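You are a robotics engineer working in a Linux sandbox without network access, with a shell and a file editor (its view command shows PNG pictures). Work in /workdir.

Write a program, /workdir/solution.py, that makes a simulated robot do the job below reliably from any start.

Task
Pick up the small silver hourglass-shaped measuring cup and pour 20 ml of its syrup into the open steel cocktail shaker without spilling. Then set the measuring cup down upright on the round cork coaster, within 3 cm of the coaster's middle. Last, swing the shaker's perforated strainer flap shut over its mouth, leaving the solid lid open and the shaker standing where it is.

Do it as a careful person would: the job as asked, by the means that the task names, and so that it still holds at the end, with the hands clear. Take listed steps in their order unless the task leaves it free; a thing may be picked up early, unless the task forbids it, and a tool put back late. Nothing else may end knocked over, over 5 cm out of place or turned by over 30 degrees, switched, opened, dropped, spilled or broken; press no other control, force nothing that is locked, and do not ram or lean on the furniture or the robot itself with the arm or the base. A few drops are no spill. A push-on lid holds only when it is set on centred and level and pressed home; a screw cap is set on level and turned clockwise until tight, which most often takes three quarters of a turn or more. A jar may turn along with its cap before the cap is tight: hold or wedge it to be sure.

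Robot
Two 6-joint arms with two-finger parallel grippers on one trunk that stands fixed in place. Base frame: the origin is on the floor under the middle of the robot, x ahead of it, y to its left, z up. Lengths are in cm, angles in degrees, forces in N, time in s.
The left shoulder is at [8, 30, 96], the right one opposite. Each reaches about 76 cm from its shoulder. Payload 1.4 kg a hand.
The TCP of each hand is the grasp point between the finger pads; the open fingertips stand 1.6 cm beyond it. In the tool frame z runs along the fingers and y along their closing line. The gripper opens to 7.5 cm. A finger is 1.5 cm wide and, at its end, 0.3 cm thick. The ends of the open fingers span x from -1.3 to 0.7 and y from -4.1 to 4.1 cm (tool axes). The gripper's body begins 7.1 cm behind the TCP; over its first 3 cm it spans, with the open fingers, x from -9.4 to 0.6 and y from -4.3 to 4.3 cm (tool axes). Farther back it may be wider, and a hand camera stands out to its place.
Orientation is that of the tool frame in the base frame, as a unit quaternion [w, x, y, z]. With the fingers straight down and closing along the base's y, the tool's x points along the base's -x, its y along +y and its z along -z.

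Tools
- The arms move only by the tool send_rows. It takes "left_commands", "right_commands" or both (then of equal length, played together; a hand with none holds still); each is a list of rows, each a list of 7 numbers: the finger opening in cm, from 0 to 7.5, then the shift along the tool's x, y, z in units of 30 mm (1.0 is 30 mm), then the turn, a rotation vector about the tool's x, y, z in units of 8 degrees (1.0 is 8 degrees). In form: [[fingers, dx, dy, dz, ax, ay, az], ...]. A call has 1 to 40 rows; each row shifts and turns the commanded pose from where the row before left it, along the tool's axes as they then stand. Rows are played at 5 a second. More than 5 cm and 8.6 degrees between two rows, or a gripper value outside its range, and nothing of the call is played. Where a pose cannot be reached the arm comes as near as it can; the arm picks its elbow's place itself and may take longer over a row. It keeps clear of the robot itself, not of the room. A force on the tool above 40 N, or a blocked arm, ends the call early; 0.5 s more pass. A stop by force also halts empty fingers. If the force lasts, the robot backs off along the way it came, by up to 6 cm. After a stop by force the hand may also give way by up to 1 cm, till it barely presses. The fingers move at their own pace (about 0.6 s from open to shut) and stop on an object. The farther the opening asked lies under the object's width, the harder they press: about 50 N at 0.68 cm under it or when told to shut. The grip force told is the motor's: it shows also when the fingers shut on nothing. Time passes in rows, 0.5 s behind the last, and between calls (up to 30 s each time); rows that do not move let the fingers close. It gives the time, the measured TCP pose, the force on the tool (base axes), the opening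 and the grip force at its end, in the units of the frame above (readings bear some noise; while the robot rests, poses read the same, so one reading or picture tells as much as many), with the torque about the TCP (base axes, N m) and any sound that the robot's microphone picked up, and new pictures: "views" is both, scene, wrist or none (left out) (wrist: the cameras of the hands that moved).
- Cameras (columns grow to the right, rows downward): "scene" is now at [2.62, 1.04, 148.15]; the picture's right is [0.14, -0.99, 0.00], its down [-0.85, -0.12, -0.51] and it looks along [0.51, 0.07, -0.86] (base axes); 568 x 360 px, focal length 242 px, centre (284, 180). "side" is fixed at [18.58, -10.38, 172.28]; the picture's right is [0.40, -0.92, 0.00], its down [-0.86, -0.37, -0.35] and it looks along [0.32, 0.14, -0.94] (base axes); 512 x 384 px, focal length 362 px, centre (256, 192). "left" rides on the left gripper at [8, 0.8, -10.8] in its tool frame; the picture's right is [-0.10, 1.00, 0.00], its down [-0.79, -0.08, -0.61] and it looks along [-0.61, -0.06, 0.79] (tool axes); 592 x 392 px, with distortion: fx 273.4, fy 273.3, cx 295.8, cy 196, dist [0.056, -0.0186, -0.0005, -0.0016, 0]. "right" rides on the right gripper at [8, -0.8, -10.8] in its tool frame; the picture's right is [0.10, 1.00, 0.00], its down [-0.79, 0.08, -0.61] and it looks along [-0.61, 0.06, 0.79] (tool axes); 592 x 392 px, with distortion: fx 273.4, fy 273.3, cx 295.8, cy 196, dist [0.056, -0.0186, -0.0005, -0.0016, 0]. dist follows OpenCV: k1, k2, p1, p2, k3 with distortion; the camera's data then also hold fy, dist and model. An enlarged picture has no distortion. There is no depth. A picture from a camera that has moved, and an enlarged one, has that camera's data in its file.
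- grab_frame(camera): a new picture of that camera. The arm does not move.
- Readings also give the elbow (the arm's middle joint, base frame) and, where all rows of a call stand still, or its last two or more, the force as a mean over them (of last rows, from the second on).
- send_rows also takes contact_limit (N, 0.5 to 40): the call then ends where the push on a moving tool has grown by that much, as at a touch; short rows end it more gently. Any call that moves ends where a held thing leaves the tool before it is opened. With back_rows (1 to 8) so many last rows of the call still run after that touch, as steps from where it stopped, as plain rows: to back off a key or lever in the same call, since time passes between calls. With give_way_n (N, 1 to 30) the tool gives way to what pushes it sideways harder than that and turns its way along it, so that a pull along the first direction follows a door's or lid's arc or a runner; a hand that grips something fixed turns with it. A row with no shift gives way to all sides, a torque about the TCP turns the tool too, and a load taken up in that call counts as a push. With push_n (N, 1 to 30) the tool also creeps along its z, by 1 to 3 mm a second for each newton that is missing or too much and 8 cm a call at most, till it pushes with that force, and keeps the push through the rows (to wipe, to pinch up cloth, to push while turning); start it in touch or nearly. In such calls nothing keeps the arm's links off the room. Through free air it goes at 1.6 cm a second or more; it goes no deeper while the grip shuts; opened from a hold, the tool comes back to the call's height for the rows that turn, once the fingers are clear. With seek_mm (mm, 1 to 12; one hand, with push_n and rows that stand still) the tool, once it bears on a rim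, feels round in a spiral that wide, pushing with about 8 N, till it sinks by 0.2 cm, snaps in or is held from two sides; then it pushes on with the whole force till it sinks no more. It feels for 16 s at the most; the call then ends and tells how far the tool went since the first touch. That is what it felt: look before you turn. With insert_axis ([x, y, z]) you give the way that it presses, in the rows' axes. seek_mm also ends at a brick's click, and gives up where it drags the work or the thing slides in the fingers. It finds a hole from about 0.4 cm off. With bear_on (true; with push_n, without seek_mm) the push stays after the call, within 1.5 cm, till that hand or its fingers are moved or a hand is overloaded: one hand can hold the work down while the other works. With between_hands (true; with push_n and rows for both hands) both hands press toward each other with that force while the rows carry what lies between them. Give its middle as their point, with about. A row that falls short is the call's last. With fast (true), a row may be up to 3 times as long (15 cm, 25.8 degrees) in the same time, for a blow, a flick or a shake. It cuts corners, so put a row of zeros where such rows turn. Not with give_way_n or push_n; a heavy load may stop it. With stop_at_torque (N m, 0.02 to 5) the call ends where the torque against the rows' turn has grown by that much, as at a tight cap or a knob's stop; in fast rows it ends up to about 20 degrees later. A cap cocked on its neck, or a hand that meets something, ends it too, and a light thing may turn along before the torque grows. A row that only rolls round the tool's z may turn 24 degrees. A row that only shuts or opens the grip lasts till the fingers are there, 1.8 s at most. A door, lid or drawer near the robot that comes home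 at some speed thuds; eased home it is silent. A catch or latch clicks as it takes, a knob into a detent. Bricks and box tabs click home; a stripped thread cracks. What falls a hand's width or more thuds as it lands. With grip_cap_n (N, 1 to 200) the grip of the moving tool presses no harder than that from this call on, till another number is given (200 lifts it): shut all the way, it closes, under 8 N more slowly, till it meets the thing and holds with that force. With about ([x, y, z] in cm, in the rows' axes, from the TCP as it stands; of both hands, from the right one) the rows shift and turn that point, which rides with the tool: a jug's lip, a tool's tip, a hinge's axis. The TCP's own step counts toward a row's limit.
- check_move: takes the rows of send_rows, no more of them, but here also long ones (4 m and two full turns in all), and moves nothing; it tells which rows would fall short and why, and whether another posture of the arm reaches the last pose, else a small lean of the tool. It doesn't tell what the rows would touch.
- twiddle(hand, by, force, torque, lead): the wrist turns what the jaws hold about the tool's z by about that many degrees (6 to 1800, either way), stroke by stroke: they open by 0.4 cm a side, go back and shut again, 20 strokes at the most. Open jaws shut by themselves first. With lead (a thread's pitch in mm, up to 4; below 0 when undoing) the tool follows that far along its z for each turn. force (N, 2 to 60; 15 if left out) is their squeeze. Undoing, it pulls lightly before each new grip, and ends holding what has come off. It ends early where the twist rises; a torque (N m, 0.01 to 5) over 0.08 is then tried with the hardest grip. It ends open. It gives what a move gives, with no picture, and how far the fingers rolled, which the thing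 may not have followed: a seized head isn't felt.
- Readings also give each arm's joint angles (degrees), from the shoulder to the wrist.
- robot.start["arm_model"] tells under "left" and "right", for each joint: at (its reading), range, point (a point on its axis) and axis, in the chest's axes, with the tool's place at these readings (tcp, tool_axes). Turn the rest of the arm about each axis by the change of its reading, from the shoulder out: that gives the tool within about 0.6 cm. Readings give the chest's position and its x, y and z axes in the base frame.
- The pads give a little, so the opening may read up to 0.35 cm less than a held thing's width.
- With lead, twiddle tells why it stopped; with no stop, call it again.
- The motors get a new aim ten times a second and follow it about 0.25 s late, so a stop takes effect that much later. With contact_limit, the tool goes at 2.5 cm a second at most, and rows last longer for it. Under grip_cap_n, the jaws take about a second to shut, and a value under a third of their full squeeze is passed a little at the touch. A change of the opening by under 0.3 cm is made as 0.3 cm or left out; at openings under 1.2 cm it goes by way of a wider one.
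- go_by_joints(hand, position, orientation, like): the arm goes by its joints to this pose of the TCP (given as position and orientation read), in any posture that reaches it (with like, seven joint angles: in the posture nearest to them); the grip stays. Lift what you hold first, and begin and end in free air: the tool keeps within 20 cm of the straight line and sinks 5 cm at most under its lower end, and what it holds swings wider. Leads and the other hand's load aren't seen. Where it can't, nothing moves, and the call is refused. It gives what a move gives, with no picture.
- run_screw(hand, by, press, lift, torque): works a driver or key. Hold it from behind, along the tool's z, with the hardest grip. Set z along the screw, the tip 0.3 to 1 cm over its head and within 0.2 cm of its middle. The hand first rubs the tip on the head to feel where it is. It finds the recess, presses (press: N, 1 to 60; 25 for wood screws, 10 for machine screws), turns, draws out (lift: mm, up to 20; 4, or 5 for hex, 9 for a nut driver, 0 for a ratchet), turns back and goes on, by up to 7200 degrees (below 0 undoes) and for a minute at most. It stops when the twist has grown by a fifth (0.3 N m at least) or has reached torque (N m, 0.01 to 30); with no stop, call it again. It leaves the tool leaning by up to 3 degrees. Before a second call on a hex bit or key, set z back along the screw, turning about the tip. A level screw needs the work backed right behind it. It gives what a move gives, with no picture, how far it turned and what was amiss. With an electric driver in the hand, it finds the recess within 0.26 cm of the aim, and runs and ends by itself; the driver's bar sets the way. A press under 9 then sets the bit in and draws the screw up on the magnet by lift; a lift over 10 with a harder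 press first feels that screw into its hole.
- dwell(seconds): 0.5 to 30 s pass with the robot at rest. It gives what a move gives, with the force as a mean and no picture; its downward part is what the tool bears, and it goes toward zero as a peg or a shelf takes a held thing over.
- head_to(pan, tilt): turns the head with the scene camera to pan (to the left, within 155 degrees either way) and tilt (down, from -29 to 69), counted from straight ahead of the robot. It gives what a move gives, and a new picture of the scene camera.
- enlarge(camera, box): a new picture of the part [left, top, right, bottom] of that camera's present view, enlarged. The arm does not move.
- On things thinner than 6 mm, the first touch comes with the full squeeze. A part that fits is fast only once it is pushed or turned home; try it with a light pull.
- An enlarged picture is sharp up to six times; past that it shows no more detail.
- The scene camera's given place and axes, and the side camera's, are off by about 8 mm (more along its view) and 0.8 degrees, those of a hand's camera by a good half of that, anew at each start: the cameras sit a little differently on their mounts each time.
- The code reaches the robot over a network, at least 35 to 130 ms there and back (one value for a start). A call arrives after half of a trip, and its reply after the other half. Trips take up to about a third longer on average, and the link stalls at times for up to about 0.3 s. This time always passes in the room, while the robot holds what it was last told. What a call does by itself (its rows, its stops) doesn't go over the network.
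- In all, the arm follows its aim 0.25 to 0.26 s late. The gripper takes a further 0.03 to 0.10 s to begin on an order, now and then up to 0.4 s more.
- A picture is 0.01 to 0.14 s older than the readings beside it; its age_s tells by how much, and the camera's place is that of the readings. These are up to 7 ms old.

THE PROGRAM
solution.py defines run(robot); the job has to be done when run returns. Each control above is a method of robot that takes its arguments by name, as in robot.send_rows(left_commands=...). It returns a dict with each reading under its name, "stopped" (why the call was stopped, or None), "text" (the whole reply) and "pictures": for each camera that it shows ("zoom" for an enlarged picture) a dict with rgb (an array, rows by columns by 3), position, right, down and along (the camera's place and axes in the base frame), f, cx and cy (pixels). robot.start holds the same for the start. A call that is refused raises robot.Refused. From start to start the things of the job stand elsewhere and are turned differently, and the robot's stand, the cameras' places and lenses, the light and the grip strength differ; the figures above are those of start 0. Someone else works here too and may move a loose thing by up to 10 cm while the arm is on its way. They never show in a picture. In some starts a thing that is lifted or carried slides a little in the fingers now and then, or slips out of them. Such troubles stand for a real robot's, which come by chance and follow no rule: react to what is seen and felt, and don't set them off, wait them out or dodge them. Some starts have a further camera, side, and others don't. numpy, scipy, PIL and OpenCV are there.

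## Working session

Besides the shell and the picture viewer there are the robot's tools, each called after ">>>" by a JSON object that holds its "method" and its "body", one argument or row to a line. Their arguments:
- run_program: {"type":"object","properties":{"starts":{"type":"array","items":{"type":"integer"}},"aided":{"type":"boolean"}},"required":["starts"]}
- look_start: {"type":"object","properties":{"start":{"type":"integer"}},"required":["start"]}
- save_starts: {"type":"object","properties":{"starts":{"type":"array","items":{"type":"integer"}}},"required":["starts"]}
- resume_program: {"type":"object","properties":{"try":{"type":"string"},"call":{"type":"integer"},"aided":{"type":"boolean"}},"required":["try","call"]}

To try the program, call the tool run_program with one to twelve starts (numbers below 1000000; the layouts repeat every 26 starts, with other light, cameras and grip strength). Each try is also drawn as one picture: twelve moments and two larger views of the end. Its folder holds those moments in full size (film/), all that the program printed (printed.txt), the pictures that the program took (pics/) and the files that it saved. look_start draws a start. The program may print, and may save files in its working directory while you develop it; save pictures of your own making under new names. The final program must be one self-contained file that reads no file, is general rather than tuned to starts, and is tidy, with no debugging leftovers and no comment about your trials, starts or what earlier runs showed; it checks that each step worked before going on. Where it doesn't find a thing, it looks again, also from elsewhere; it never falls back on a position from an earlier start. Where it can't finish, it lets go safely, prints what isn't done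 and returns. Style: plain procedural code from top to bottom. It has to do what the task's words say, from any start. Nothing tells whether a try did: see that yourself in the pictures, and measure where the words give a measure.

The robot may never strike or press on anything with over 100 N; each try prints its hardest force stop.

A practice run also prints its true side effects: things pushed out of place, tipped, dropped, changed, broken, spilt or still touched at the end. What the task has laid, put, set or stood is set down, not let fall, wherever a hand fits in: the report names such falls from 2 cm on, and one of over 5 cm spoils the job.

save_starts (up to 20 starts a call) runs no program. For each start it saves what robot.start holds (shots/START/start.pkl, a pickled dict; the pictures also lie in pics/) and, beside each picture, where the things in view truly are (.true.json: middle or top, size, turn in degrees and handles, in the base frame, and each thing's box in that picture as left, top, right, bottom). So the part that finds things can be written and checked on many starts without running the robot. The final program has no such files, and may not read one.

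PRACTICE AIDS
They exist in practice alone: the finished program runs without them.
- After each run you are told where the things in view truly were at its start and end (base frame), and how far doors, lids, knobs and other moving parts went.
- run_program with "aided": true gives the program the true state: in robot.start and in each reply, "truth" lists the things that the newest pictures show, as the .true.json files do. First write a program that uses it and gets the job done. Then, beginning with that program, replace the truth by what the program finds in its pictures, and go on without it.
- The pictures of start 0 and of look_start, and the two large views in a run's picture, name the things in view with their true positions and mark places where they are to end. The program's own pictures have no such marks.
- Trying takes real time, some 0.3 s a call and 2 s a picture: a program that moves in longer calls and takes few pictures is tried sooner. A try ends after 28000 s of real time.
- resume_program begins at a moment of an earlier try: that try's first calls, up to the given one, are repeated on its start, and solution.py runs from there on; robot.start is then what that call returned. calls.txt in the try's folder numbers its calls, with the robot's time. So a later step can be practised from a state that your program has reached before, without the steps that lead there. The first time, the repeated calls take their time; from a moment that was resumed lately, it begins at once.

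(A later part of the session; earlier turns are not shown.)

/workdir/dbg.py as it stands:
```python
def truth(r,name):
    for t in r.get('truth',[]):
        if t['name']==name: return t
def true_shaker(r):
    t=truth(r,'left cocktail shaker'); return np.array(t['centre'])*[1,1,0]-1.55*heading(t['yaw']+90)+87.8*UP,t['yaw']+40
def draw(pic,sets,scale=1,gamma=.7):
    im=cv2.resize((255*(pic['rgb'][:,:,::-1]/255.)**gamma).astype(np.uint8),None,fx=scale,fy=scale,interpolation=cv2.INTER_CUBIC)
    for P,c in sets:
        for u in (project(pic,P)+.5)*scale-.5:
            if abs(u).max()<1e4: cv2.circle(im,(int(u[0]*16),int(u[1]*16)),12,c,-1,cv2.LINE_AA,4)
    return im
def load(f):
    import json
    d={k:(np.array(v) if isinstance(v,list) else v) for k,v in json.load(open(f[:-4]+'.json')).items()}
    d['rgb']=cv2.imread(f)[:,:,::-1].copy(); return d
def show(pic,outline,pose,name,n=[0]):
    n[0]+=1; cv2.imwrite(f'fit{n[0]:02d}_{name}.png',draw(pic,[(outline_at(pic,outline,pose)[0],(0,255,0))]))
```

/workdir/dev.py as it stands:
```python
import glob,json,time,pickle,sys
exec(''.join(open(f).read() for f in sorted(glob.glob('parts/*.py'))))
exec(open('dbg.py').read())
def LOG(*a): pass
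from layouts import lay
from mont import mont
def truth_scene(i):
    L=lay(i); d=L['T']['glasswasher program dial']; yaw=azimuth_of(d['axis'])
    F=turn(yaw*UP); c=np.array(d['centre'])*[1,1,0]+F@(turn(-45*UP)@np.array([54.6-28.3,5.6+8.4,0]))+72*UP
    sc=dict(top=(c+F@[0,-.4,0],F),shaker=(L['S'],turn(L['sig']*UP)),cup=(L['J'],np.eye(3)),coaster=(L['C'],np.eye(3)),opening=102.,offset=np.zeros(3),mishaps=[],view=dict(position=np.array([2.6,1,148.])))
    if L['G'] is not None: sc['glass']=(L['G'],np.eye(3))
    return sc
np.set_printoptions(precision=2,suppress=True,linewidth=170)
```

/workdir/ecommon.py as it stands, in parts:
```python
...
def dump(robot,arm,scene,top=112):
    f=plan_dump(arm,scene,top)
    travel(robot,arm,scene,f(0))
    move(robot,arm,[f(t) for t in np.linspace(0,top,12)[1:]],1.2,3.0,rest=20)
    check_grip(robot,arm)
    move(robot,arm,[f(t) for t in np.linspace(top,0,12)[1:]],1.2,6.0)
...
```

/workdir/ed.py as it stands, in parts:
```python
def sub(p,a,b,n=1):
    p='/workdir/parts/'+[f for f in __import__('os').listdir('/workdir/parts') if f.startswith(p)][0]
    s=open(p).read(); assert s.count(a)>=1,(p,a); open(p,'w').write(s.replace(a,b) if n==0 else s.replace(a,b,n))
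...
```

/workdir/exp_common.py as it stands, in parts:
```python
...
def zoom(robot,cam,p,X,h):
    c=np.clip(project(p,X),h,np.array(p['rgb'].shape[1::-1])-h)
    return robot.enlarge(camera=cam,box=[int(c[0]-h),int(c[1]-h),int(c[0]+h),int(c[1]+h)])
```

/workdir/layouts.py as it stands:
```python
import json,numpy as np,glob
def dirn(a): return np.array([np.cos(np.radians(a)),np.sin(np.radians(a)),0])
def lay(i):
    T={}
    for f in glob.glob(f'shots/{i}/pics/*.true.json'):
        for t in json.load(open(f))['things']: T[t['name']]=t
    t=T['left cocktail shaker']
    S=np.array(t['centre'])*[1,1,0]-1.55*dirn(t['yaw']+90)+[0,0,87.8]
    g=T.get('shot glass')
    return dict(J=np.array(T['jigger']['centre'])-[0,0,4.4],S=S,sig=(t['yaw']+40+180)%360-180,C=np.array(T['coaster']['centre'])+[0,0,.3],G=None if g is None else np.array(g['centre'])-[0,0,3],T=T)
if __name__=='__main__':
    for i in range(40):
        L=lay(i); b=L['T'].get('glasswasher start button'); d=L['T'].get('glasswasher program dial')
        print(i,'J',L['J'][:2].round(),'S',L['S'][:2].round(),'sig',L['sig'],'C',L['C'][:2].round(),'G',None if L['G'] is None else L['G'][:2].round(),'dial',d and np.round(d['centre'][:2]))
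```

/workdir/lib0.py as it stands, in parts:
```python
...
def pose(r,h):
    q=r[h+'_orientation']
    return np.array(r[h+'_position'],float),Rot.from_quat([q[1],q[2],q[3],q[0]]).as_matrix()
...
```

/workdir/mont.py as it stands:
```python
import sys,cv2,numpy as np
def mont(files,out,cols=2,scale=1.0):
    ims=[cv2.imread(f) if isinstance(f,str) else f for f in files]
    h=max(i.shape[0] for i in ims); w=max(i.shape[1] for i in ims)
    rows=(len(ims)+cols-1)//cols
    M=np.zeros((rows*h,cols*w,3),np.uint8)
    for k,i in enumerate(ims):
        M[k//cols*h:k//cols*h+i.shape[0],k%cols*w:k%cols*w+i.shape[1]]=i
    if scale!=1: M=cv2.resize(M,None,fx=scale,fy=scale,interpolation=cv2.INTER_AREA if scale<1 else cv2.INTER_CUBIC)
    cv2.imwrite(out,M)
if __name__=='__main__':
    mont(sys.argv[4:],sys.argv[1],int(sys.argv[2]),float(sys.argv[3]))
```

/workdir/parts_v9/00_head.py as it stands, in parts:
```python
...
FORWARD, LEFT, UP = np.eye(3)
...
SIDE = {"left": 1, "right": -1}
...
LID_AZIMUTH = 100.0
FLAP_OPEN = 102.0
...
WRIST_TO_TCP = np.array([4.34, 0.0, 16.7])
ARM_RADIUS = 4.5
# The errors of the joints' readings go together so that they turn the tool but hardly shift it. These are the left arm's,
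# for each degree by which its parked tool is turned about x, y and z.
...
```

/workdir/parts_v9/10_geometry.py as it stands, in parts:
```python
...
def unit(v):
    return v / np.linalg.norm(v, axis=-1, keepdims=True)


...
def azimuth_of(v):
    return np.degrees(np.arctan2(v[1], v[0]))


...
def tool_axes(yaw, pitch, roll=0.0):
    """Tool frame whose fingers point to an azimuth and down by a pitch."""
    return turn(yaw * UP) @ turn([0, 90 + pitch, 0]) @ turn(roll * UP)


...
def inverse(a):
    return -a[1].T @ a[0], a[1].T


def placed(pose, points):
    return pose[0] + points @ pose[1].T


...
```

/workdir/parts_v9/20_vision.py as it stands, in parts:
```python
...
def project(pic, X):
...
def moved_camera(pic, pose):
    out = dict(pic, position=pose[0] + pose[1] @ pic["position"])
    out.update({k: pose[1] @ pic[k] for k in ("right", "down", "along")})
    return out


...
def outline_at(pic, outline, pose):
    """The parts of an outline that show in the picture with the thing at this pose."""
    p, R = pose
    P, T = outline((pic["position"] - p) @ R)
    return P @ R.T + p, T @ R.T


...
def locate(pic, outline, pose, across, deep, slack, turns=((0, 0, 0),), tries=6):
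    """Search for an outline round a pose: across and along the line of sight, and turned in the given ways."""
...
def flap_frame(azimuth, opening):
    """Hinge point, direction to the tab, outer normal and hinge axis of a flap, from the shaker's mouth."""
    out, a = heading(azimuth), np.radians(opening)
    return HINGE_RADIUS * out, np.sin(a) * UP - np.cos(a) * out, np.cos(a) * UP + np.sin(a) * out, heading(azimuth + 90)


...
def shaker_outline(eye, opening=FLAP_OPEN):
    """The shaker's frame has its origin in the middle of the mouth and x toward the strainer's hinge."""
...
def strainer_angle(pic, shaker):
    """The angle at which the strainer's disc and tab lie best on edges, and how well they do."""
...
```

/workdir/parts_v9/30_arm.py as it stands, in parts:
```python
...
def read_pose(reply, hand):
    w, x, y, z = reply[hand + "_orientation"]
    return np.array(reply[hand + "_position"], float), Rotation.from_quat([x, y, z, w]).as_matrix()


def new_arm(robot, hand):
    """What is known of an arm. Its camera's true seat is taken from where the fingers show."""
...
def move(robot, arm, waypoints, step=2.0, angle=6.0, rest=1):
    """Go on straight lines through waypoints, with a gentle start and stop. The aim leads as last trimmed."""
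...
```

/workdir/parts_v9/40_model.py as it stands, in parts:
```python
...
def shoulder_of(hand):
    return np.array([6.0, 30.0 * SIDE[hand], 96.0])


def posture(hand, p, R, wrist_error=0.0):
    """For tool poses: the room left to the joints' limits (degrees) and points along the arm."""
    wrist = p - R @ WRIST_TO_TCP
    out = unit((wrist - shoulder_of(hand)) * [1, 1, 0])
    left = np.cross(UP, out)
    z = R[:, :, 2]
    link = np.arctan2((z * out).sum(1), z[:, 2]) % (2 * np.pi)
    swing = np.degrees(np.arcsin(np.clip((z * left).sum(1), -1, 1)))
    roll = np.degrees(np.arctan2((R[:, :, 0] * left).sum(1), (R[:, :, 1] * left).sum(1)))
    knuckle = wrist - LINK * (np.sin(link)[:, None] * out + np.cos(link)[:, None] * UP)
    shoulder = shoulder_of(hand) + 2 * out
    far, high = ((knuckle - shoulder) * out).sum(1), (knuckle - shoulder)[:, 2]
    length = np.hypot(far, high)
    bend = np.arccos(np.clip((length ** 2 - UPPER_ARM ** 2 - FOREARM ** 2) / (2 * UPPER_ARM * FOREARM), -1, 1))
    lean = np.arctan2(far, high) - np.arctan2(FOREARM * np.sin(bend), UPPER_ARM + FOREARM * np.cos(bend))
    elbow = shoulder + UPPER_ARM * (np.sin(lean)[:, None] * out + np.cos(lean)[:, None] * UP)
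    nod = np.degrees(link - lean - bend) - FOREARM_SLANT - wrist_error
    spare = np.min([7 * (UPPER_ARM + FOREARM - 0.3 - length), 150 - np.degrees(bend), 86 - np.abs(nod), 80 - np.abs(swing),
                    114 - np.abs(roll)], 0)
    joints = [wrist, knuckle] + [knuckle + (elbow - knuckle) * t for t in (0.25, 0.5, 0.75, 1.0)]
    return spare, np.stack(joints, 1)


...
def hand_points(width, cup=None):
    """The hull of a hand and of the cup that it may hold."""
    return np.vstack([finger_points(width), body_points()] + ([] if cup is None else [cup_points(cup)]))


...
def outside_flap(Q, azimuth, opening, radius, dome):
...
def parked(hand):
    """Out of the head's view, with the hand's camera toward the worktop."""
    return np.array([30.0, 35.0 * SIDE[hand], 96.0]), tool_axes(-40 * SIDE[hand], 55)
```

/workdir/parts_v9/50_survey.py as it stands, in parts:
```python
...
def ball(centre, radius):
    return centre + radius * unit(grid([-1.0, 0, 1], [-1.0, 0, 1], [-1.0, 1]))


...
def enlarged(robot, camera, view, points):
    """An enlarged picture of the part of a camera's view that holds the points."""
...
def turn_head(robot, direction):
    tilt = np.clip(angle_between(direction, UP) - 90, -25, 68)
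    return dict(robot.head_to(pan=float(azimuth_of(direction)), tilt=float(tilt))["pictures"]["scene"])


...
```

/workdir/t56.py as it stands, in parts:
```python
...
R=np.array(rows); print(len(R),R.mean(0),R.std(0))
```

View /workdir/v/m.png

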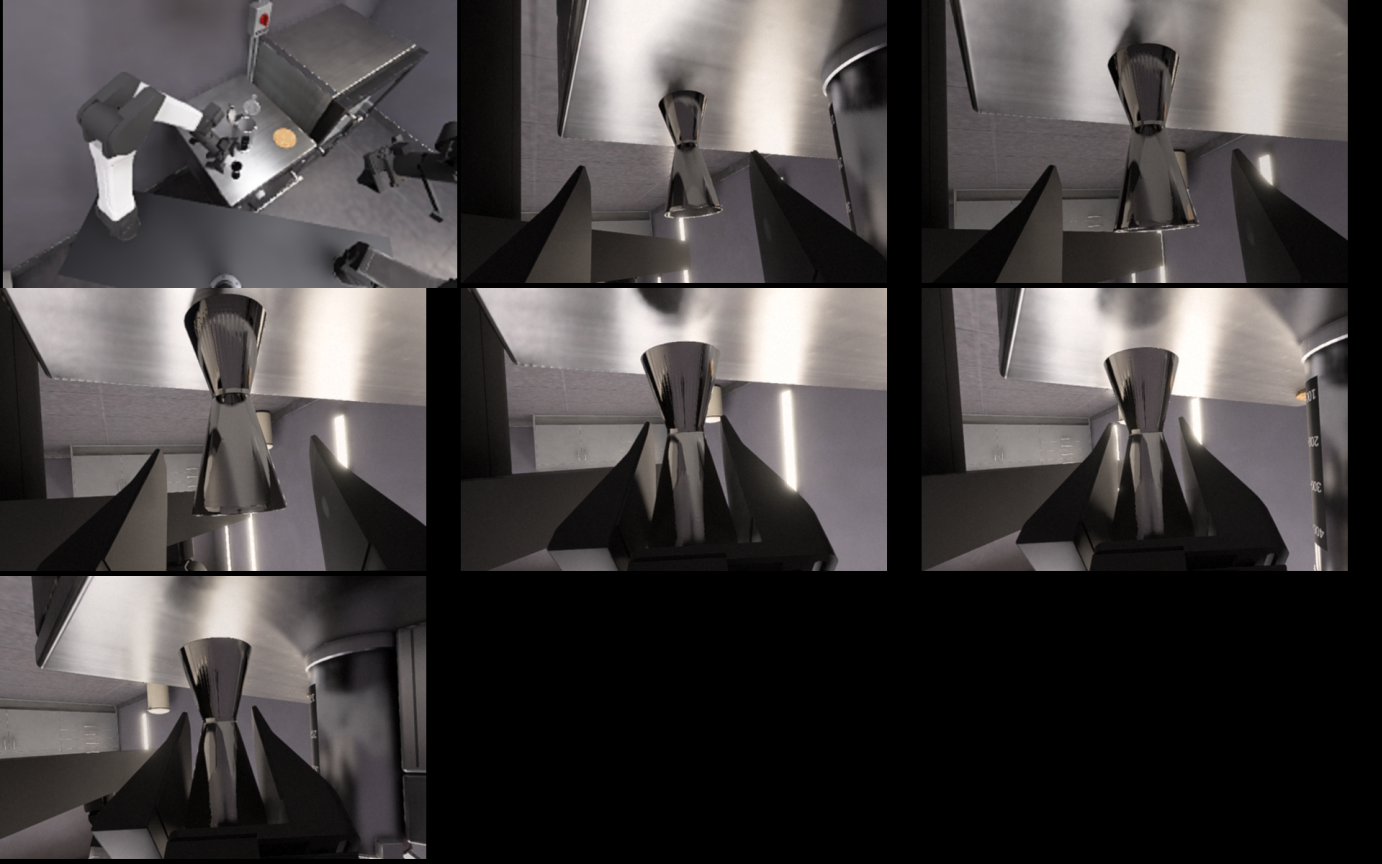

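```bash
cd /workdir && export OMP_NUM_THREADS=1 && cat > t102.py <<'E'
from dev import *
d='runs/047_start470919'; sc=truth_scene(7)
S=pickle.load(open('shots/7/start.pkl','rb')); pose=read_pose(S,'left'); view=moved_camera(S['pictures']['left'],inverse(pose))
camR=np.stack([view['right'],view['down'],view['along']],1); campos=view['position']
print('shaker',sc['shaker'][0],'lid', placed(sc['shaker'],flap_frame(LID_AZIMUTH,FLAP_OPEN)[0]))
for f in sorted(glob.glob(d+'/pics/*.json')):
    n=int(f.split('/')[-1][:3]); J=json.load(open(f))
    if 20<=n<=125 and J['position'][2]<140:
        C=np.stack([J['right'],J['down'],J['along']],1); R=C@camR.T; p=np.array(J['position'])-R@campos
        P=hand_points(7.5 if n<105 else 4); W=placed((p,R),P); Q=placed(inverse(sc['shaker']),W); g=outside_flap(Q,LID_AZIMUTH,FLAP_OPEN,3.5,1.2)
        j=posture('left',p[None],R[None])[1][0]; gj=outside_flap(placed(inverse(sc['shaker']),j),LID_AZIMUTH,FLAP_OPEN,3.5,1.2)-ARM_RADIUS
        print(n,p,'yaw %.0f'%azimuth_of(R[:,2]),'gap %.1f'%g.min(),P[g.argmin()],'arm',gj[:3])
E
python3 t102.py; grep -n "calibrate2" runs/03[79]_start7/log.txt runs/04*_start7/log.txt runs/*_start33/log.txt 2>/dev/null | cut -c1-170
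```

```text
shaker [45.9   1.62 87.8 ] lid [45.97  5.82 87.8 ]
30 [30.16  8.25 81.27] yaw -87 gap 7.9 [-4.1   5.59 -6.  ] arm [11.93 17.22 22.78]
33 [30.05  2.47 78.95] yaw -90 gap 8.2 [ -6.1   4.3 -10.1] arm [ 8.65 13.78 19.2 ]
36 [30.33 -2.54 78.27] yaw -89 gap 9.4 [ -2.7   4.3 -10.1] arm [ 7.75 12.53 17.29]
46 [30.57 -2.23 78.06] yaw -89 gap 9.2 [ -6.1   4.3 -10.1] arm [ 7.68 12.5  17.2 ]
49 [32.99  2.21 78.18] yaw -79 gap 5.4 [ -9.4   4.3 -10.1] arm [ 8.29 13.87 18.3 ]
94 [34.51 12.68 80.96] yaw -109 gap 5.0 [-9.    4.53 -6.  ] arm [ 9.78 11.2  16.67]
98 [33.43  6.34 79.11] yaw -110 gap 4.2 [ -6.1   4.3 -10.1] arm [ 5.32  7.93 13.81]
100 [32.31  2.28 78.62] yaw -110 gap 5.3 [ -6.1   4.3 -10.1] arm [ 3.79  7.45 13.08]
108 [31.97  2.2  77.85] yaw -110 gap 5.7 [ -6.1   4.3 -10.1] arm [ 3.93  7.09 12.68]
110 [32.76  6.83 77.99] yaw -100 gap 5.1 [ -9.4   4.3 -10.1] arm [ 8.31 11.25 16.09]
113 [35.31  9.2  78.04] yaw -90 gap 3.8 [-9.4  4.3 -7.1] arm [10.02 13.02 17.31]
120 [37.98 11.74 78.21] yaw -80 gap 5.5 [-9.    2.77 -6.  ] arm [11.99 14.94 18.67]
124 [40.72 14.56 78.34] yaw -69 gap 7.9 [-9.   -2.77 -6.  ] arm [14.14 16.83 19.96]
runs/037_start7/log.txt:8:6 calibrate2 left [-1.13  0.63 -1.01] [1.6  2.06 0.39] 0.55 lean [-0.62 -1.14] #1
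runs/037_start7/log.txt:10:6 calibrate2 right [-0.19  1.48  0.62] [-0.06  1.01 -0.46] 0.66 lean [-1.48 -0.18] #2
runs/043_start7/log.txt:7:6 calibrate2 left [-1.06  0.72 -1.14] [1.63 2.07 0.41] 0.56 lean [-0.71 -1.07] #1
runs/043_start7/log.txt:8:6 calibrate2 right [-0.05  1.42  0.51] [-0.08  1.1  -0.65] 0.65 lean [-1.42 -0.04] #2
```

```bash
cd /workdir && cat > solution.py <<'E'
import numpy as np
def run(robot):
    r=robot.dwell(seconds=0.5)
    print({k:r[k] for k in ('left_position','left_orientation','left_joint angles','left_elbow')})
    robot.enlarge(camera='scene',box=[170,120,350,234])
    try: robot.enlarge(camera='side',box=[150,100,350,250])
    except Exception as e: print(e)
E
```

```text
(no output)
```

>>> {"method": "resume_program", "body": {
  "try": "047_start470919",
  "call": 89
}}

```text
start 470919: the program ran to its end; ended at 99 s after 3 calls; force stops 0; side effects: shaker left lid was changed; picture: runs/048_start470919/film.png
truly, at the start (base frame, cm): jigger middle [30.4, -1.6, 76.4], turned 173.0 degrees; left cocktail shaker middle [47.1, 2.6, 79.9], turned -51.0 degrees; coaster middle [52.8, -15.6, 72.3], turned 24.0 degrees; left cocktail shaker strainer middle [50.6, 0.7, 92.5], turned to 102.0 degrees (shut 0.0, open 104.0); shot glass middle [50.6, 22.3, 75.0], turned 45.0 degrees; left cocktail shaker lid middle [46.0, 7.4, 91.9], turned to 102.1 degrees (shut 0.0, open 104.0); glasswasher start button middle [47.4, -26.2, 64.1], slid to -0.0 (shut 0.0, open 0.2); glasswasher program dial middle [28.3, -8.4, 64.7], turned to 0.0 degrees (shut 0.0, open 240.0)
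truly, at the end (base frame, cm): jigger middle [32.3, 2.8, 76.4], turned 180.0 degrees; left cocktail shaker middle [47.1, 2.6, 79.9], turned -51.0 degrees; coaster middle [52.8, -15.6, 72.3], turned 24.0 degrees; left cocktail shaker strainer middle [50.6, 0.7, 92.5], turned to 102.0 degrees (shut 0.0, open 104.0); glasswasher power button middle [21.9, -0.7, 64.1], slid to -0.0 (shut 0.0, open 0.2); glasswasher program dial middle [28.3, -8.4, 64.7], turned to 0.0 degrees (shut 0.0, open 240.0); left cocktail shaker lid middle [46.0, 6.0, 92.2], turned to 82.5 degrees (shut 0.0, open 104.0); shot glass middle [50.6, 22.3, 75.0], turned 45.0 degrees; glasswasher start button middle [47.4, -26.2, 64.1], slid to -0.0 (shut 0.0, open 0.2); glasswasher door middle [38.0, -11.5, 40.2], turned to -0.0 degrees (shut 0.0, open 88.0)
truly, parts that move: left cocktail shaker strainer turns from 0 (shut) to 104 (open) degrees: 102 at the start, 102 to 102 on the way, 102 at the end; left cocktail shaker lid turns from 0 (shut) to 104 (open) degrees: 102.1 at the start, 82.5 to 102.1 on the way, 82.5 at the end; glasswasher start button slides from 0 (shut) to 2 (open) mm: -0 at the start, -0 to -0 on the way, -0 at the end; glasswasher program dial turns from 0 (shut) to 240 (open) degrees: 0 at the start, 0 to 0 on the way, 0 at the end; glasswasher door turns from 0 (shut) to 88 (open) degrees: -0 at the start, -0 to -0 on the way, -0 at the end; glasswasher power button slides from 0 (shut) to 2 (open) mm: -0 at the start, -0 to -0 on the way, -0 at the end
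{'left_position': [32.21, 1.99, 76.04], 'left_orientation': [0.252, 0.733, 0.519, -0.36], 'left_joint angles': [31.5, 37.0, 0.0, 120.0, 8.3, 39.4, -71.0], 'left_elbow': [21.2, 20.71, 117.09]}
```

```bash
cd /workdir && ls runs/048_start470919/pics | tail -8; python3 mont.py v/m.png 2 1.2 $(ls runs/048_start470919/pics/*zoom.png | tail -2)
```

```text
107_zoom.json
107_zoom.png
108_zoom.json
108_zoom.png
```

View /workdir/v/m.png

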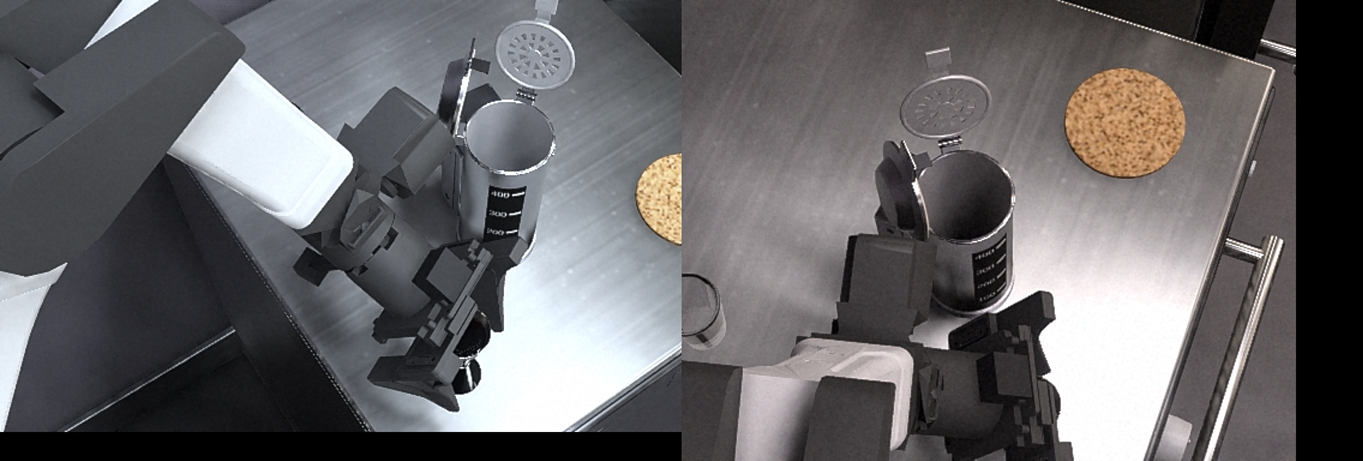

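```bash
cd /workdir && export OMP_NUM_THREADS=1 && cat > t103.py <<'E'
from dev import *
d='runs/048_start470919/pics/'
p=np.array([32.21,1.99,76.04]); R=Rotation.from_quat([0.733,0.519,-0.36,0.252]).as_matrix()
j=posture('left',p[None],R[None])[1][0]; wrist,kn=j[:2]
out=unit((wrist-shoulder_of('left'))*[1,1,0]); left=np.cross(UP,out); ax=unit(np.cross(left,R[:,2])); link=unit(wrist-kn)
print(j,ax,link,left)
ims=[]
for n in (107,108):
    J=json.load(open(d+f'{n}_zoom.json')); pic={k:np.array(v) if isinstance(v,list) else v for k,v in J.items()}; im=cv2.imread(d+f'{n}_zoom.png'); pic['rgb']=im
    im=cv2.resize(cv2.convertScaleAbs(im,alpha=1.6),None,fx=2,fy=2,interpolation=cv2.INTER_CUBIC)
    def dots(P,c,r=2):
        for u in project(pic,P)*2: cv2.circle(im,tuple(int(x) for x in u),r,c,-1)
    dots(placed((p,R),hand_points(7.5)),(0,255,0)); dots(j,(0,0,255),5); dots(wrist+np.arange(-14,0,2)[:,None]*ax,(255,255,0),3); dots(wrist+np.arange(2,15,2)[:,None]*ax,(255,0,255),3)
    ims.append(im[:720,:1024][100:,100:800])
cv2.imwrite('v/m.png',np.hstack(ims))
E
python3 t103.py
```

```text
[[ 35.78  11.89  89.72]
 [ 34.2   12.85  96.86]
 [ 30.98  14.81 101.91]
 [ 27.75  16.77 106.97]
 [ 24.52  18.73 112.02]
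 [ 21.3   20.7  117.07]] [-0.83  0.5  -0.25] [ 0.21 -0.13 -0.97] [ 0.52  0.85 -0.  ]
```

View /workdir/v/m.png

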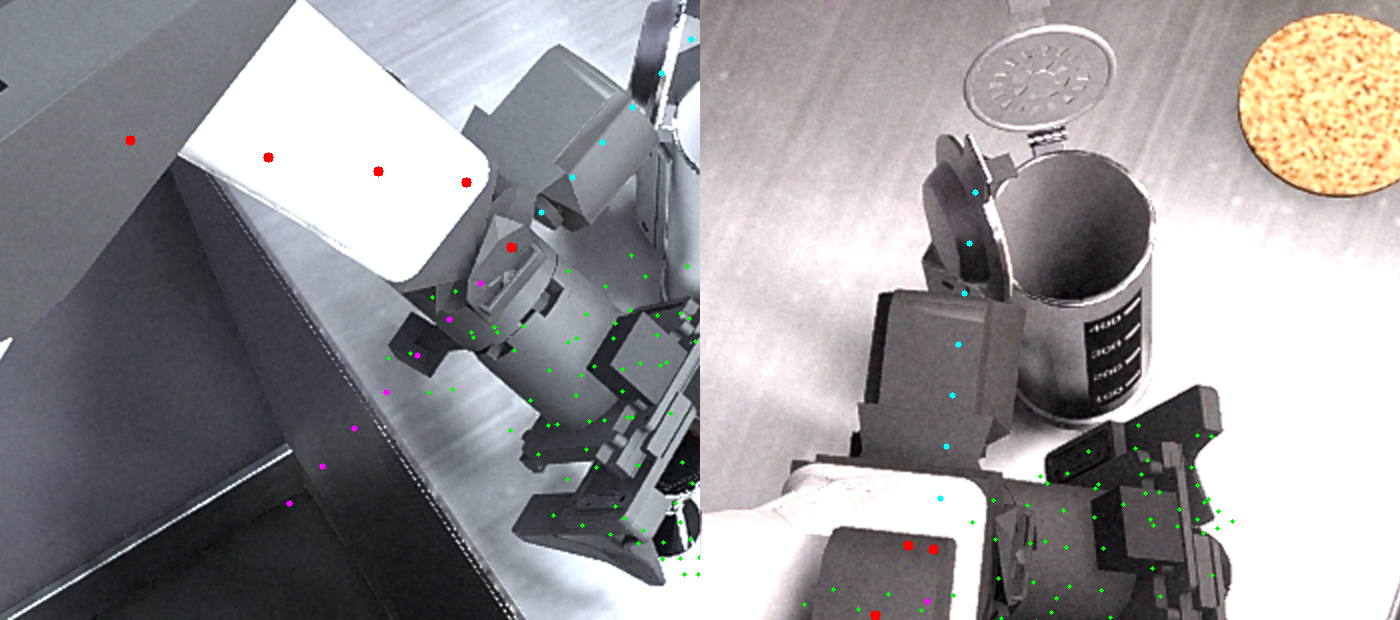

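```bash
cd /workdir && python3 - <<'E'
from ed import *
sub('00','''ARM_RADIUS = 4.5
''','''# The arm counts as a chain of balls. One of them is the wrist's motor, which stands out along the wrist's axis.
ARM_RADIUS = 4.5
WRIST_MOTOR = 6.2
''')
sub('40','''    joints = [wrist, knuckle] + [knuckle + (elbow - knuckle) * t for t in (0.25, 0.5, 0.75, 1.0)]
''','''    motor = wrist + WRIST_MOTOR * unit(np.cross(z, left))
    joints = [wrist, knuckle, motor] + [knuckle + (elbow - knuckle) * t for t in (0.25, 0.5, 0.75, 1.0)]
''')
E
cat > x13.py <<'E'
def run(robot):
    import pickle
    arms={h:new_arm(robot,h) for h in SIDE}; out=[]
    L,Rr=arms['left'],arms['right']
    move(robot,L,[parked('left')],step=3.0)
    move(robot,Rr,[(np.array([40.,-22,104]),tool_axes(75,38))],step=3.0)
    view=turn_head(robot,np.array([36,16,-44.]))
    for yaw,pitch,roll in (-10,20,0),(-10,20,70),(-10,20,-70),(-85,35,0):
        move(robot,L,[(np.array([46.,8,103]) if yaw>-50 else np.array([36.,2,103]),tool_axes(yaw,pitch,roll))],step=3.0)
        r=robot.dwell(seconds=.5); pose=read_pose(r,'left'); c=pose[0]-13*pose[1][:,2]
        rv=moved_camera(Rr['view'],Rr['read'])
        out.append((pose,enlarged(robot,'scene',view,ball(c,16)),enlarged(robot,'right',rv,ball(c,16))))
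    pickle.dump(out,open('hull.pkl','wb'))
E
grep -n "def tool_axes" -A4 parts/10_geometry.py; cat parts/*.py dbg.py x13.py | grep -v '^ *LOG(' > solution.py
```

```text
27:def tool_axes(yaw, pitch, roll=0.0):
28-    """Tool frame whose fingers point to an azimuth and down by a pitch."""
29-    return turn(yaw * UP) @ turn([0, 90 + pitch, 0]) @ turn(roll * UP)
30-
31-
```

>>> {"method": "run_program", "body": {
  "starts": [7],
  "aided": true
}}

```text
start 7: the program ran to its end; ended at 32 s after 19 calls; force stops 0; side effects: none; picture: runs/049_start7/film.png
truly, at the start (base frame, cm): jigger middle [30.4, -1.6, 76.4], turned 173.0 degrees; left cocktail shaker middle [47.1, 2.6, 79.9], turned -51.0 degrees; coaster middle [52.8, -15.6, 72.3], turned 24.0 degrees; left cocktail shaker strainer middle [50.6, 0.7, 92.5], turned to 102.0 degrees (shut 0.0, open 104.0); shot glass middle [50.6, 22.3, 75.0], turned 45.0 degrees; left cocktail shaker lid middle [46.0, 7.4, 91.9], turned to 102.1 degrees (shut 0.0, open 104.0); glasswasher start button middle [47.4, -26.2, 64.1], slid to -0.0 (shut 0.0, open 0.2); glasswasher program dial middle [28.3, -8.4, 64.7], turned to 0.0 degrees (shut 0.0, open 240.0)
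truly, at the end (base frame, cm): jigger middle [30.4, -1.6, 76.4], turned 173.0 degrees; left cocktail shaker middle [47.1, 2.6, 79.9], turned -51.0 degrees; coaster middle [52.8, -15.6, 72.3], turned 24.0 degrees; left cocktail shaker strainer middle [50.6, 0.7, 92.5], turned to 102.0 degrees (shut 0.0, open 104.0); left cocktail shaker lid middle [46.0, 7.4, 91.9], turned to 102.1 degrees (shut 0.0, open 104.0); shot glass middle [50.6, 22.3, 75.0], turned 45.0 degrees; glasswasher program dial middle [28.3, -8.4, 64.7], turned to 0.0 degrees (shut 0.0, open 240.0)
truly, parts that move: left cocktail shaker strainer turns from 0 (shut) to 104 (open) degrees: 102 at the start, 102 to 102 on the way, 102 at the end; left cocktail shaker lid turns from 0 (shut) to 104 (open) degrees: 102.1 at the start, 102.1 to 102.1 on the way, 102.1 at the end; glasswasher start button slides from 0 (shut) to 2 (open) mm: -0 at the start, -0 to -0 on the way, -0 at the end; glasswasher program dial turns from 0 (shut) to 240 (open) degrees: 0 at the start, 0 to 0 on the way, 0 at the end; machine isolator switch turns from 0 (shut) to 90 (open) degrees: 90 at the start, 90 to 90 on the way, 90 at the end
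```

```bash
cd /workdir && export OMP_NUM_THREADS=1 && cp solution_046.py solution.py && cat > t104.py <<'E'
from dev import *
from scipy.spatial import ConvexHull
rows=[]
for pose,*pics in pickle.load(open('runs/049_start7/hull.pkl','rb')):
    j=posture('left',pose[0][None],pose[1][None])[1][0]; row=[]
    for pic in pics:
        im=cv2.convertScaleAbs(np.ascontiguousarray(pic['rgb'][...,::-1]),alpha=1.5); m=np.zeros(im.shape[:2],np.uint8)
        for c in j:
            z=(c-pic['position'])@pic['along']; u=project(pic,c[None])[0]; cv2.circle(m,tuple(int(x) for x in u),int(pic['f']*ARM_RADIUS/z),1,-1)
        cv2.drawContours(im,cv2.findContours(m,cv2.RETR_LIST,cv2.CHAIN_APPROX_NONE)[0],-1,(0,0,255),1)
        for u in project(pic,placed(pose,hand_points(7.5))): cv2.circle(im,tuple(int(x) for x in u),1,(0,255,0),-1)
        row.append(cv2.resize(im,(540,350)))
    rows.append(np.hstack(row))
cv2.imwrite('v/m.png',np.vstack(rows))
E
python3 t104.py
```

```text
(no output)
```

View /workdir/v/m.png

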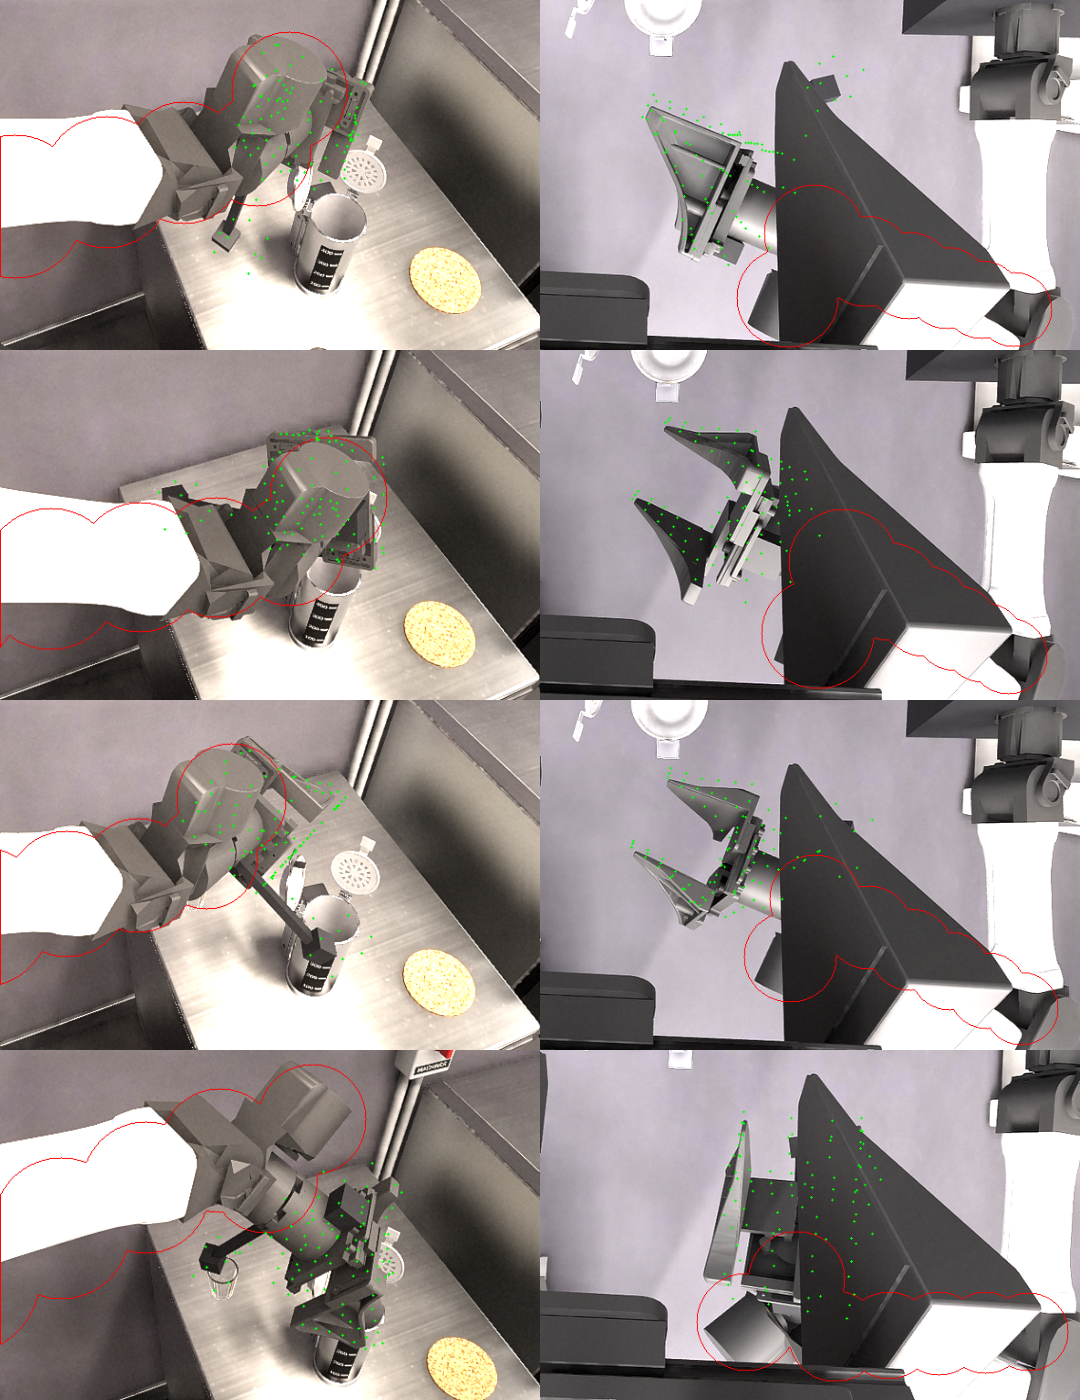

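```bash
cd /workdir && export OMP_NUM_THREADS=1; python3 t80.py > v/t80_motor.txt; diff v/t80_after.txt v/t80_motor.txt | grep '^>' ; d=runs/047_start277538; tail -32 $d/calls.txt | tr '\n' ';'; ls $d/pics | grep png | tail -6
```

```text
>  7 l pour 0.80/0.84 c1.0/6/2 w0.44  -60 [40. 15.] r0.69 r0.47 | w0.44  -60 [40. 15.] r0.68 r0.72 c2.4/12/2
> 22 l pour 0.80/0.80 c0.5/3/2 w0.44  -60 [40. 15.] r0.69 r0.47 | w0.47  -60 [43. 18.] r0.63 r0.86 c2.1/11/2
> 25 l pour 0.80/0.67 -         w0.61  -40 [49. 24.] r0.85 r0.47 | w0.61  -50 [45. 20.] r0.74 r0.90 c1.7/10/2
245 293.3 s enlarge;246 296.1 s send_rows;247 297.2 s send_rows;248 298.2 s send_rows;249 300.0 s send_rows;250 301.6 s send_rows;251 303.2 s send_rows;252 304.2 s send_rows;253 305.8 s send_rows;254 307.2 s send_rows;255 308.6 s send_rows;256 310.0 s send_rows;257 311.0 s send_rows;258 312.4 s send_rows;259 313.8 s send_rows;260 315.2 s send_rows;261 316.4 s send_rows;262 317.4 s send_rows;263 318.4 s send_rows;264 319.4 s send_rows;265 320.8 s send_rows;266 321.8 s send_rows;267 322.8 s send_rows;268 323.8 s send_rows;269 324.8 s send_rows;270 325.8 s send_rows;271 329.2 s send_rows;272 334.1 s send_rows;273 334.2 s enlarge;274 334.6 s enlarge;275 334.7 s enlarge;276 335.0 s enlarge;276_zoom.png
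277_zoom.png
308_zoom.png
309_zoom.png
310_zoom.png
311_zoom.png
```

```bash
cd /workdir && export OMP_NUM_THREADS=1 && cat > t105.py <<'E'
from dev import *
import re
def last_pic(d):
    fs=sorted(glob.glob(d+'/pics/*zoom.json')); out=None
    return fs
def load_pic(f):
    J=json.load(open(f)); pic={k:np.array(v) if isinstance(v,list) else v for k,v in J.items()}; pic['rgb']=cv2.imread(f[:-4]+'png')[...,::-1].copy(); return pic
if __name__=='__main__':
    pic=load_pic('runs/047_start277538/pics/308_zoom.json'); sc=truth_scene(14)
    sh,q=locate(pic,lambda eye:shaker_outline(eye,0),sc['shaker'],2.0,2.0,[1,1,2]); print(sh[0]-sc['shaker'][0],q,strainer_angle(pic,sh))
    a=draw(pic,[(outline_at(pic,lambda eye:shaker_outline(eye,0),sh)[0],(0,255,0))]); b=pic['rgb'][...,::-1]
    u=project(pic,sh[0][None])[0].astype(int)
    c=lambda im:cv2.resize(im[max(u[1]-130,0):u[1]+130,u[0]-130:u[0]+130],None,fx=2.5,fy=2.5,interpolation=cv2.INTER_CUBIC)
    cv2.imwrite('v/m.png',np.hstack([c(b),c(a)]))
E
python3 t105.py; sed -n '/^def flap_frame/,/^def outline_of/p' parts/20_vision.py
```

```text
[ 1.19  0.38 -0.69] 0.6272137660637046 (np.float64(3.0), np.float32(0.4338441))
def flap_frame(azimuth, opening):
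    """Hinge point, direction to the tab, outer normal and hinge axis of a flap, from the shaker's mouth."""
    out, a = heading(azimuth), np.radians(opening)
    return HINGE_RADIUS * out, np.sin(a) * UP - np.cos(a) * out, np.cos(a) * UP + np.sin(a) * out, heading(azimuth + 90)


def flap_parts(azimuth, opening):
    """The outlines of a flap's disc and of its tab."""
    radius, lift, tab_lift, tab_half, tab_start = LID_SHAPE if azimuth else STRAINER_SHAPE
    hinge, up, normal, axis = flap_frame(azimuth, opening)
    corners = (tab_start, -1), (tab_start, 1), (9.4, 1), (9.4, -1)
    tab = polygon([hinge + tab_lift * normal + u * up + s * tab_half * axis for u, s in corners], 0.3)
    return [ring(hinge + HINGE_RADIUS * up + lift * normal, radius, 0.3, up, axis), joined(tab)]


def inside_shaker(Q, opening):
    z, radial, lateral = Q[..., 2], Q @ heading(HANDLE_AZIMUTH), np.abs(Q @ heading(HANDLE_AZIMUTH + 90))
    inside = (Q[..., 0] ** 2 + Q[..., 1] ** 2 < 3.3 ** 2) & (z < -0.3)
    for far, half, _, high in HANDLE_BLOCKS:
        inside |= (radial > 3.5) & (radial < far - 0.03) & (lateral < half - 0.03) & (z < high - 0.03)
    for azimuth, angle, (radius, lift, *_) in (0, opening, STRAINER_SHAPE), (LID_AZIMUTH, FLAP_OPEN, LID_SHAPE):
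        hinge, up, normal, _ = flap_frame(azimuth, angle)
        d = Q - (hinge + HINGE_RADIUS * up + lift * normal)
        inside |= (np.abs(d @ normal) < 0.11) & (np.einsum("...k,...k->...", d, d) < (radius - 0.3) ** 2)
    return inside


def shaker_outline(eye, opening=FLAP_OPEN):
    """The shaker's frame has its origin in the middle of the mouth and x toward the strainer's hinge."""
    parts = [ring(0.05 * UP, 3.36, 0.3), ring(-15.1 * UP, 3.3, 0.35), ring(-SHAKER_HEIGHT * UP, 3.3, 0.8)]
    parts += cone_sides(-15, 3.35, -0.3, 3.35, eye, 0.4) + flap_parts(0, opening) + flap_parts(LID_AZIMUTH, FLAP_OPEN)
    parts += [line(3.35 * heading(a) - 13.45 * UP, 3.35 * heading(a) - 2.35 * UP, 0.4) for a in (175.3, 226.6)]
    parts += [ring(z * UP, 3.35, 0.4, start=175.3, end=226.6) for z in (-13.45, -2.35)]
    out, side = heading(HANDLE_AZIMUTH), heading(HANDLE_AZIMUTH + 90)
    for far, half, low, high in HANDLE_BLOCKS:
        corners = np.array([r * out + s * half * side for r, s in ((3.45, -1), (far, -1), (far, 1), (3.45, 1))])
        parts += polygon(corners + high * UP, 0.5) + [line(c + low * UP, c + high * UP, 0.5) for c in corners]
    return unhidden(parts, eye, lambda Q: inside_shaker(Q, opening), 16)


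def tin_outline(eye):
    """What shows of the shaker whichever way it is turned."""
    return joined([ring(0.05 * UP, 3.36, 0.4), ring(-SHAKER_HEIGHT * UP, 3.3, 0.4, start=azimuth_of(eye) - 90, end=azimuth_of(eye) + 90)]
                  + cone_sides(-15, 3.35, -0.3, 3.35, eye, 0.6))


def coaster_outline(eye):
    return ring(0 * UP, COASTER_RADIUS, 0.25)


def glass_outline(eye):
    return joined([ring(6 * UP, 2.45, 0.25), ring(0 * UP, 1.75, 0.6)] + cone_sides(0, 1.75, 6, 2.45, eye, 0.5))


def top_outline(eye):
    """The worktop and the cabinet beside it. The frame is in the top's middle, with x toward the wall."""
    x, y = TOP_HALF
    parts = polygon([(x, y, 0), (-x, y, 0), (-x, -y, 0), (x, -y, 0)], 1.0)
    return joined(parts + [line((-18, -32.6, 14), (26, -32.6, 14), 1.5)])


def finger_outline(hand):
    """The edges of the open fingers that the hand's camera sees, in the tool frame."""
    P, T = joined([line(e[:3], e[3:], 0.15) for e in FINGER_EDGES])
    mirror = [1, SIDE[hand], 1]
    return lambda eye: (P * mirror, T * mirror)


def outline_of(scene, name):
```

View /workdir/v/m.png

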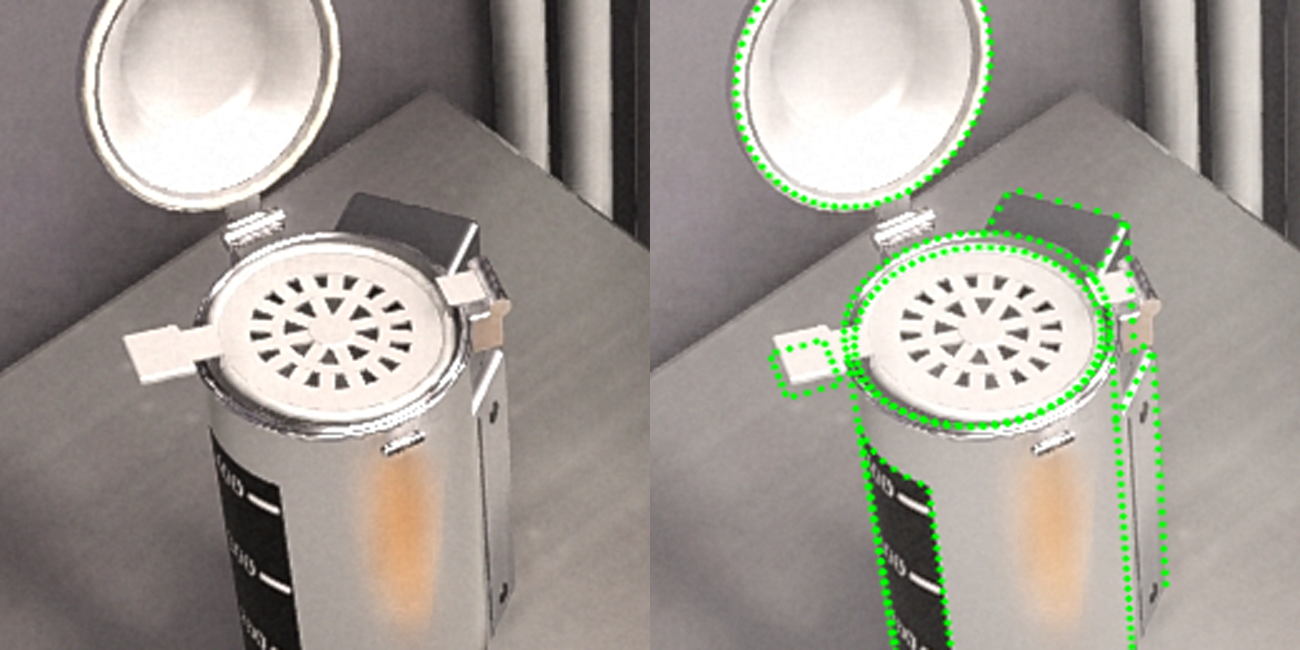

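```bash
cd /workdir && export OMP_NUM_THREADS=1 && cat > t106.py <<'E'
from t105 import *
def final_pics():
    for d in sorted(glob.glob('runs/04[0467]_*')):
        s=int(d.split('start')[1]); sc=truth_scene(s%26)
        fs=sorted(glob.glob(d+'/pics/*zoom.json')); grp=[]
        last=int(fs[-1].split('/')[-1][:3])
        for f in fs[::-1]:
            n=int(f.split('/')[-1][:3])
            if last-n>1: break
            last=n; first=f
        yield d,s,sc,load_pic(first)
if __name__=='__main__':
    out=[]
    for d,s,sc,pic in final_pics():
        sh,q=locate(pic,lambda eye:shaker_outline(eye,0),sc['shaker'],3.0,2.0,[1,1,8])
        sh,q=locate(pic,lambda eye:shaker_outline(eye,0),sh,1.0,1.0,[1,1,2])
        a,sco=strainer_angle(pic,sh); out.append((d,s,pic,sh)); print(d[5:8],s%26,'%.2f %.0f %.2f'%(q,a,sco),end=' | ',flush=True)
    pickle.dump(out,open('finals.pkl','wb'))
E
python3 t106.py
```

```text
040 13 0.57 0 0.42 | 040 24 0.63 1 0.42 | 040 25 0.60 0 0.45 | 040 22 0.65 1 0.44 | 040 14 0.66 0 0.43 | 040 9 0.70 0 0.46 | 040 19 0.62 0 0.39 | 040 8 0.57 0 0.40 | 040 5 0.60 1 0.47 | 040 18 0.63 0 0.48 | 040 7 0.02 1 0.01 | 040 23 0.56 0 0.38 | 044 1 0.59 75 0.03 | 044 12 0.39 63 0.12 | 044 2 0.49 101 0.34 | 044 20 0.32 38 0.08 | 044 23 0.39 92 0.05 | 044 24 0.38 92 0.31 | 044 25 0.59 65 0.30 | 044 8 0.38 33 0.12 | 046 12 0.65 0 0.40 | 046 1 0.67 0 0.42 | 046 17 0.58 0 0.44 | 046 6 0.68 0 0.44 | 046 0 0.71 1 0.46 | 046 11 0.61 1 0.34 | 046 15 0.66 0 0.41 | 046 3 0.63 0 0.45 | 046 2 0.63 0 0.47 | 046 16 0.64 0 0.43 | 046 20 0.58 0 0.42 | 046 21 0.58 1 0.42 | 047 14 0.63 3 0.43 | 047 22 0.58 0 0.45 | 047 13 0.53 0 0.43 | 047 8 0.50 0 0.39 | 047 7 0.50 2 0.47 | 047 9 0.67 0 0.46 | 047 10 0.64 0 0.47 | 047 18 0.63 2 0.41 | 047 5 0.62 2 0.46 | 047 19 0.59 0 0.38 | 047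 4 0.55 0 0.46 | 047 23 0.62 0 0.41 | 
```

```bash
cd /workdir && cat > solution.py <<'E'
import numpy as np
from scipy.spatial.transform import Rotation
def run(robot):
    r=robot.start
    h='left' if r['left_gripper_width']<1 else 'right'
    def show(r): print(h,r[h+'_position'],r[h+'_contact_force'],r['text'].count('heard'),[ (t['name'][-8:],t.get('state') or t.get('turned') or t['centre']) for t in r.get('truth',[]) if 'strainer' in t['name']])
    show(r); w,x,y,z=r[h+'_orientation']; R=Rotation.from_quat([x,y,z,w]).as_matrix(); print(R[:,2].round(2),R[:,1].round(2))
    show(robot.enlarge(camera='scene',box=[230,90,350,166])|{h+'_position':0,h+'_contact_force':0})
    robot.enlarge(camera=h,box=[150,130,450,330])
    for k in range(5):
        d=np.array([0,0,-.3])@R/3
        show(robot.send_rows(**{h+'_commands':[[0,*d,0,0,0],[0]*7]},views='scene'))
E
```

```text
(no output)
```

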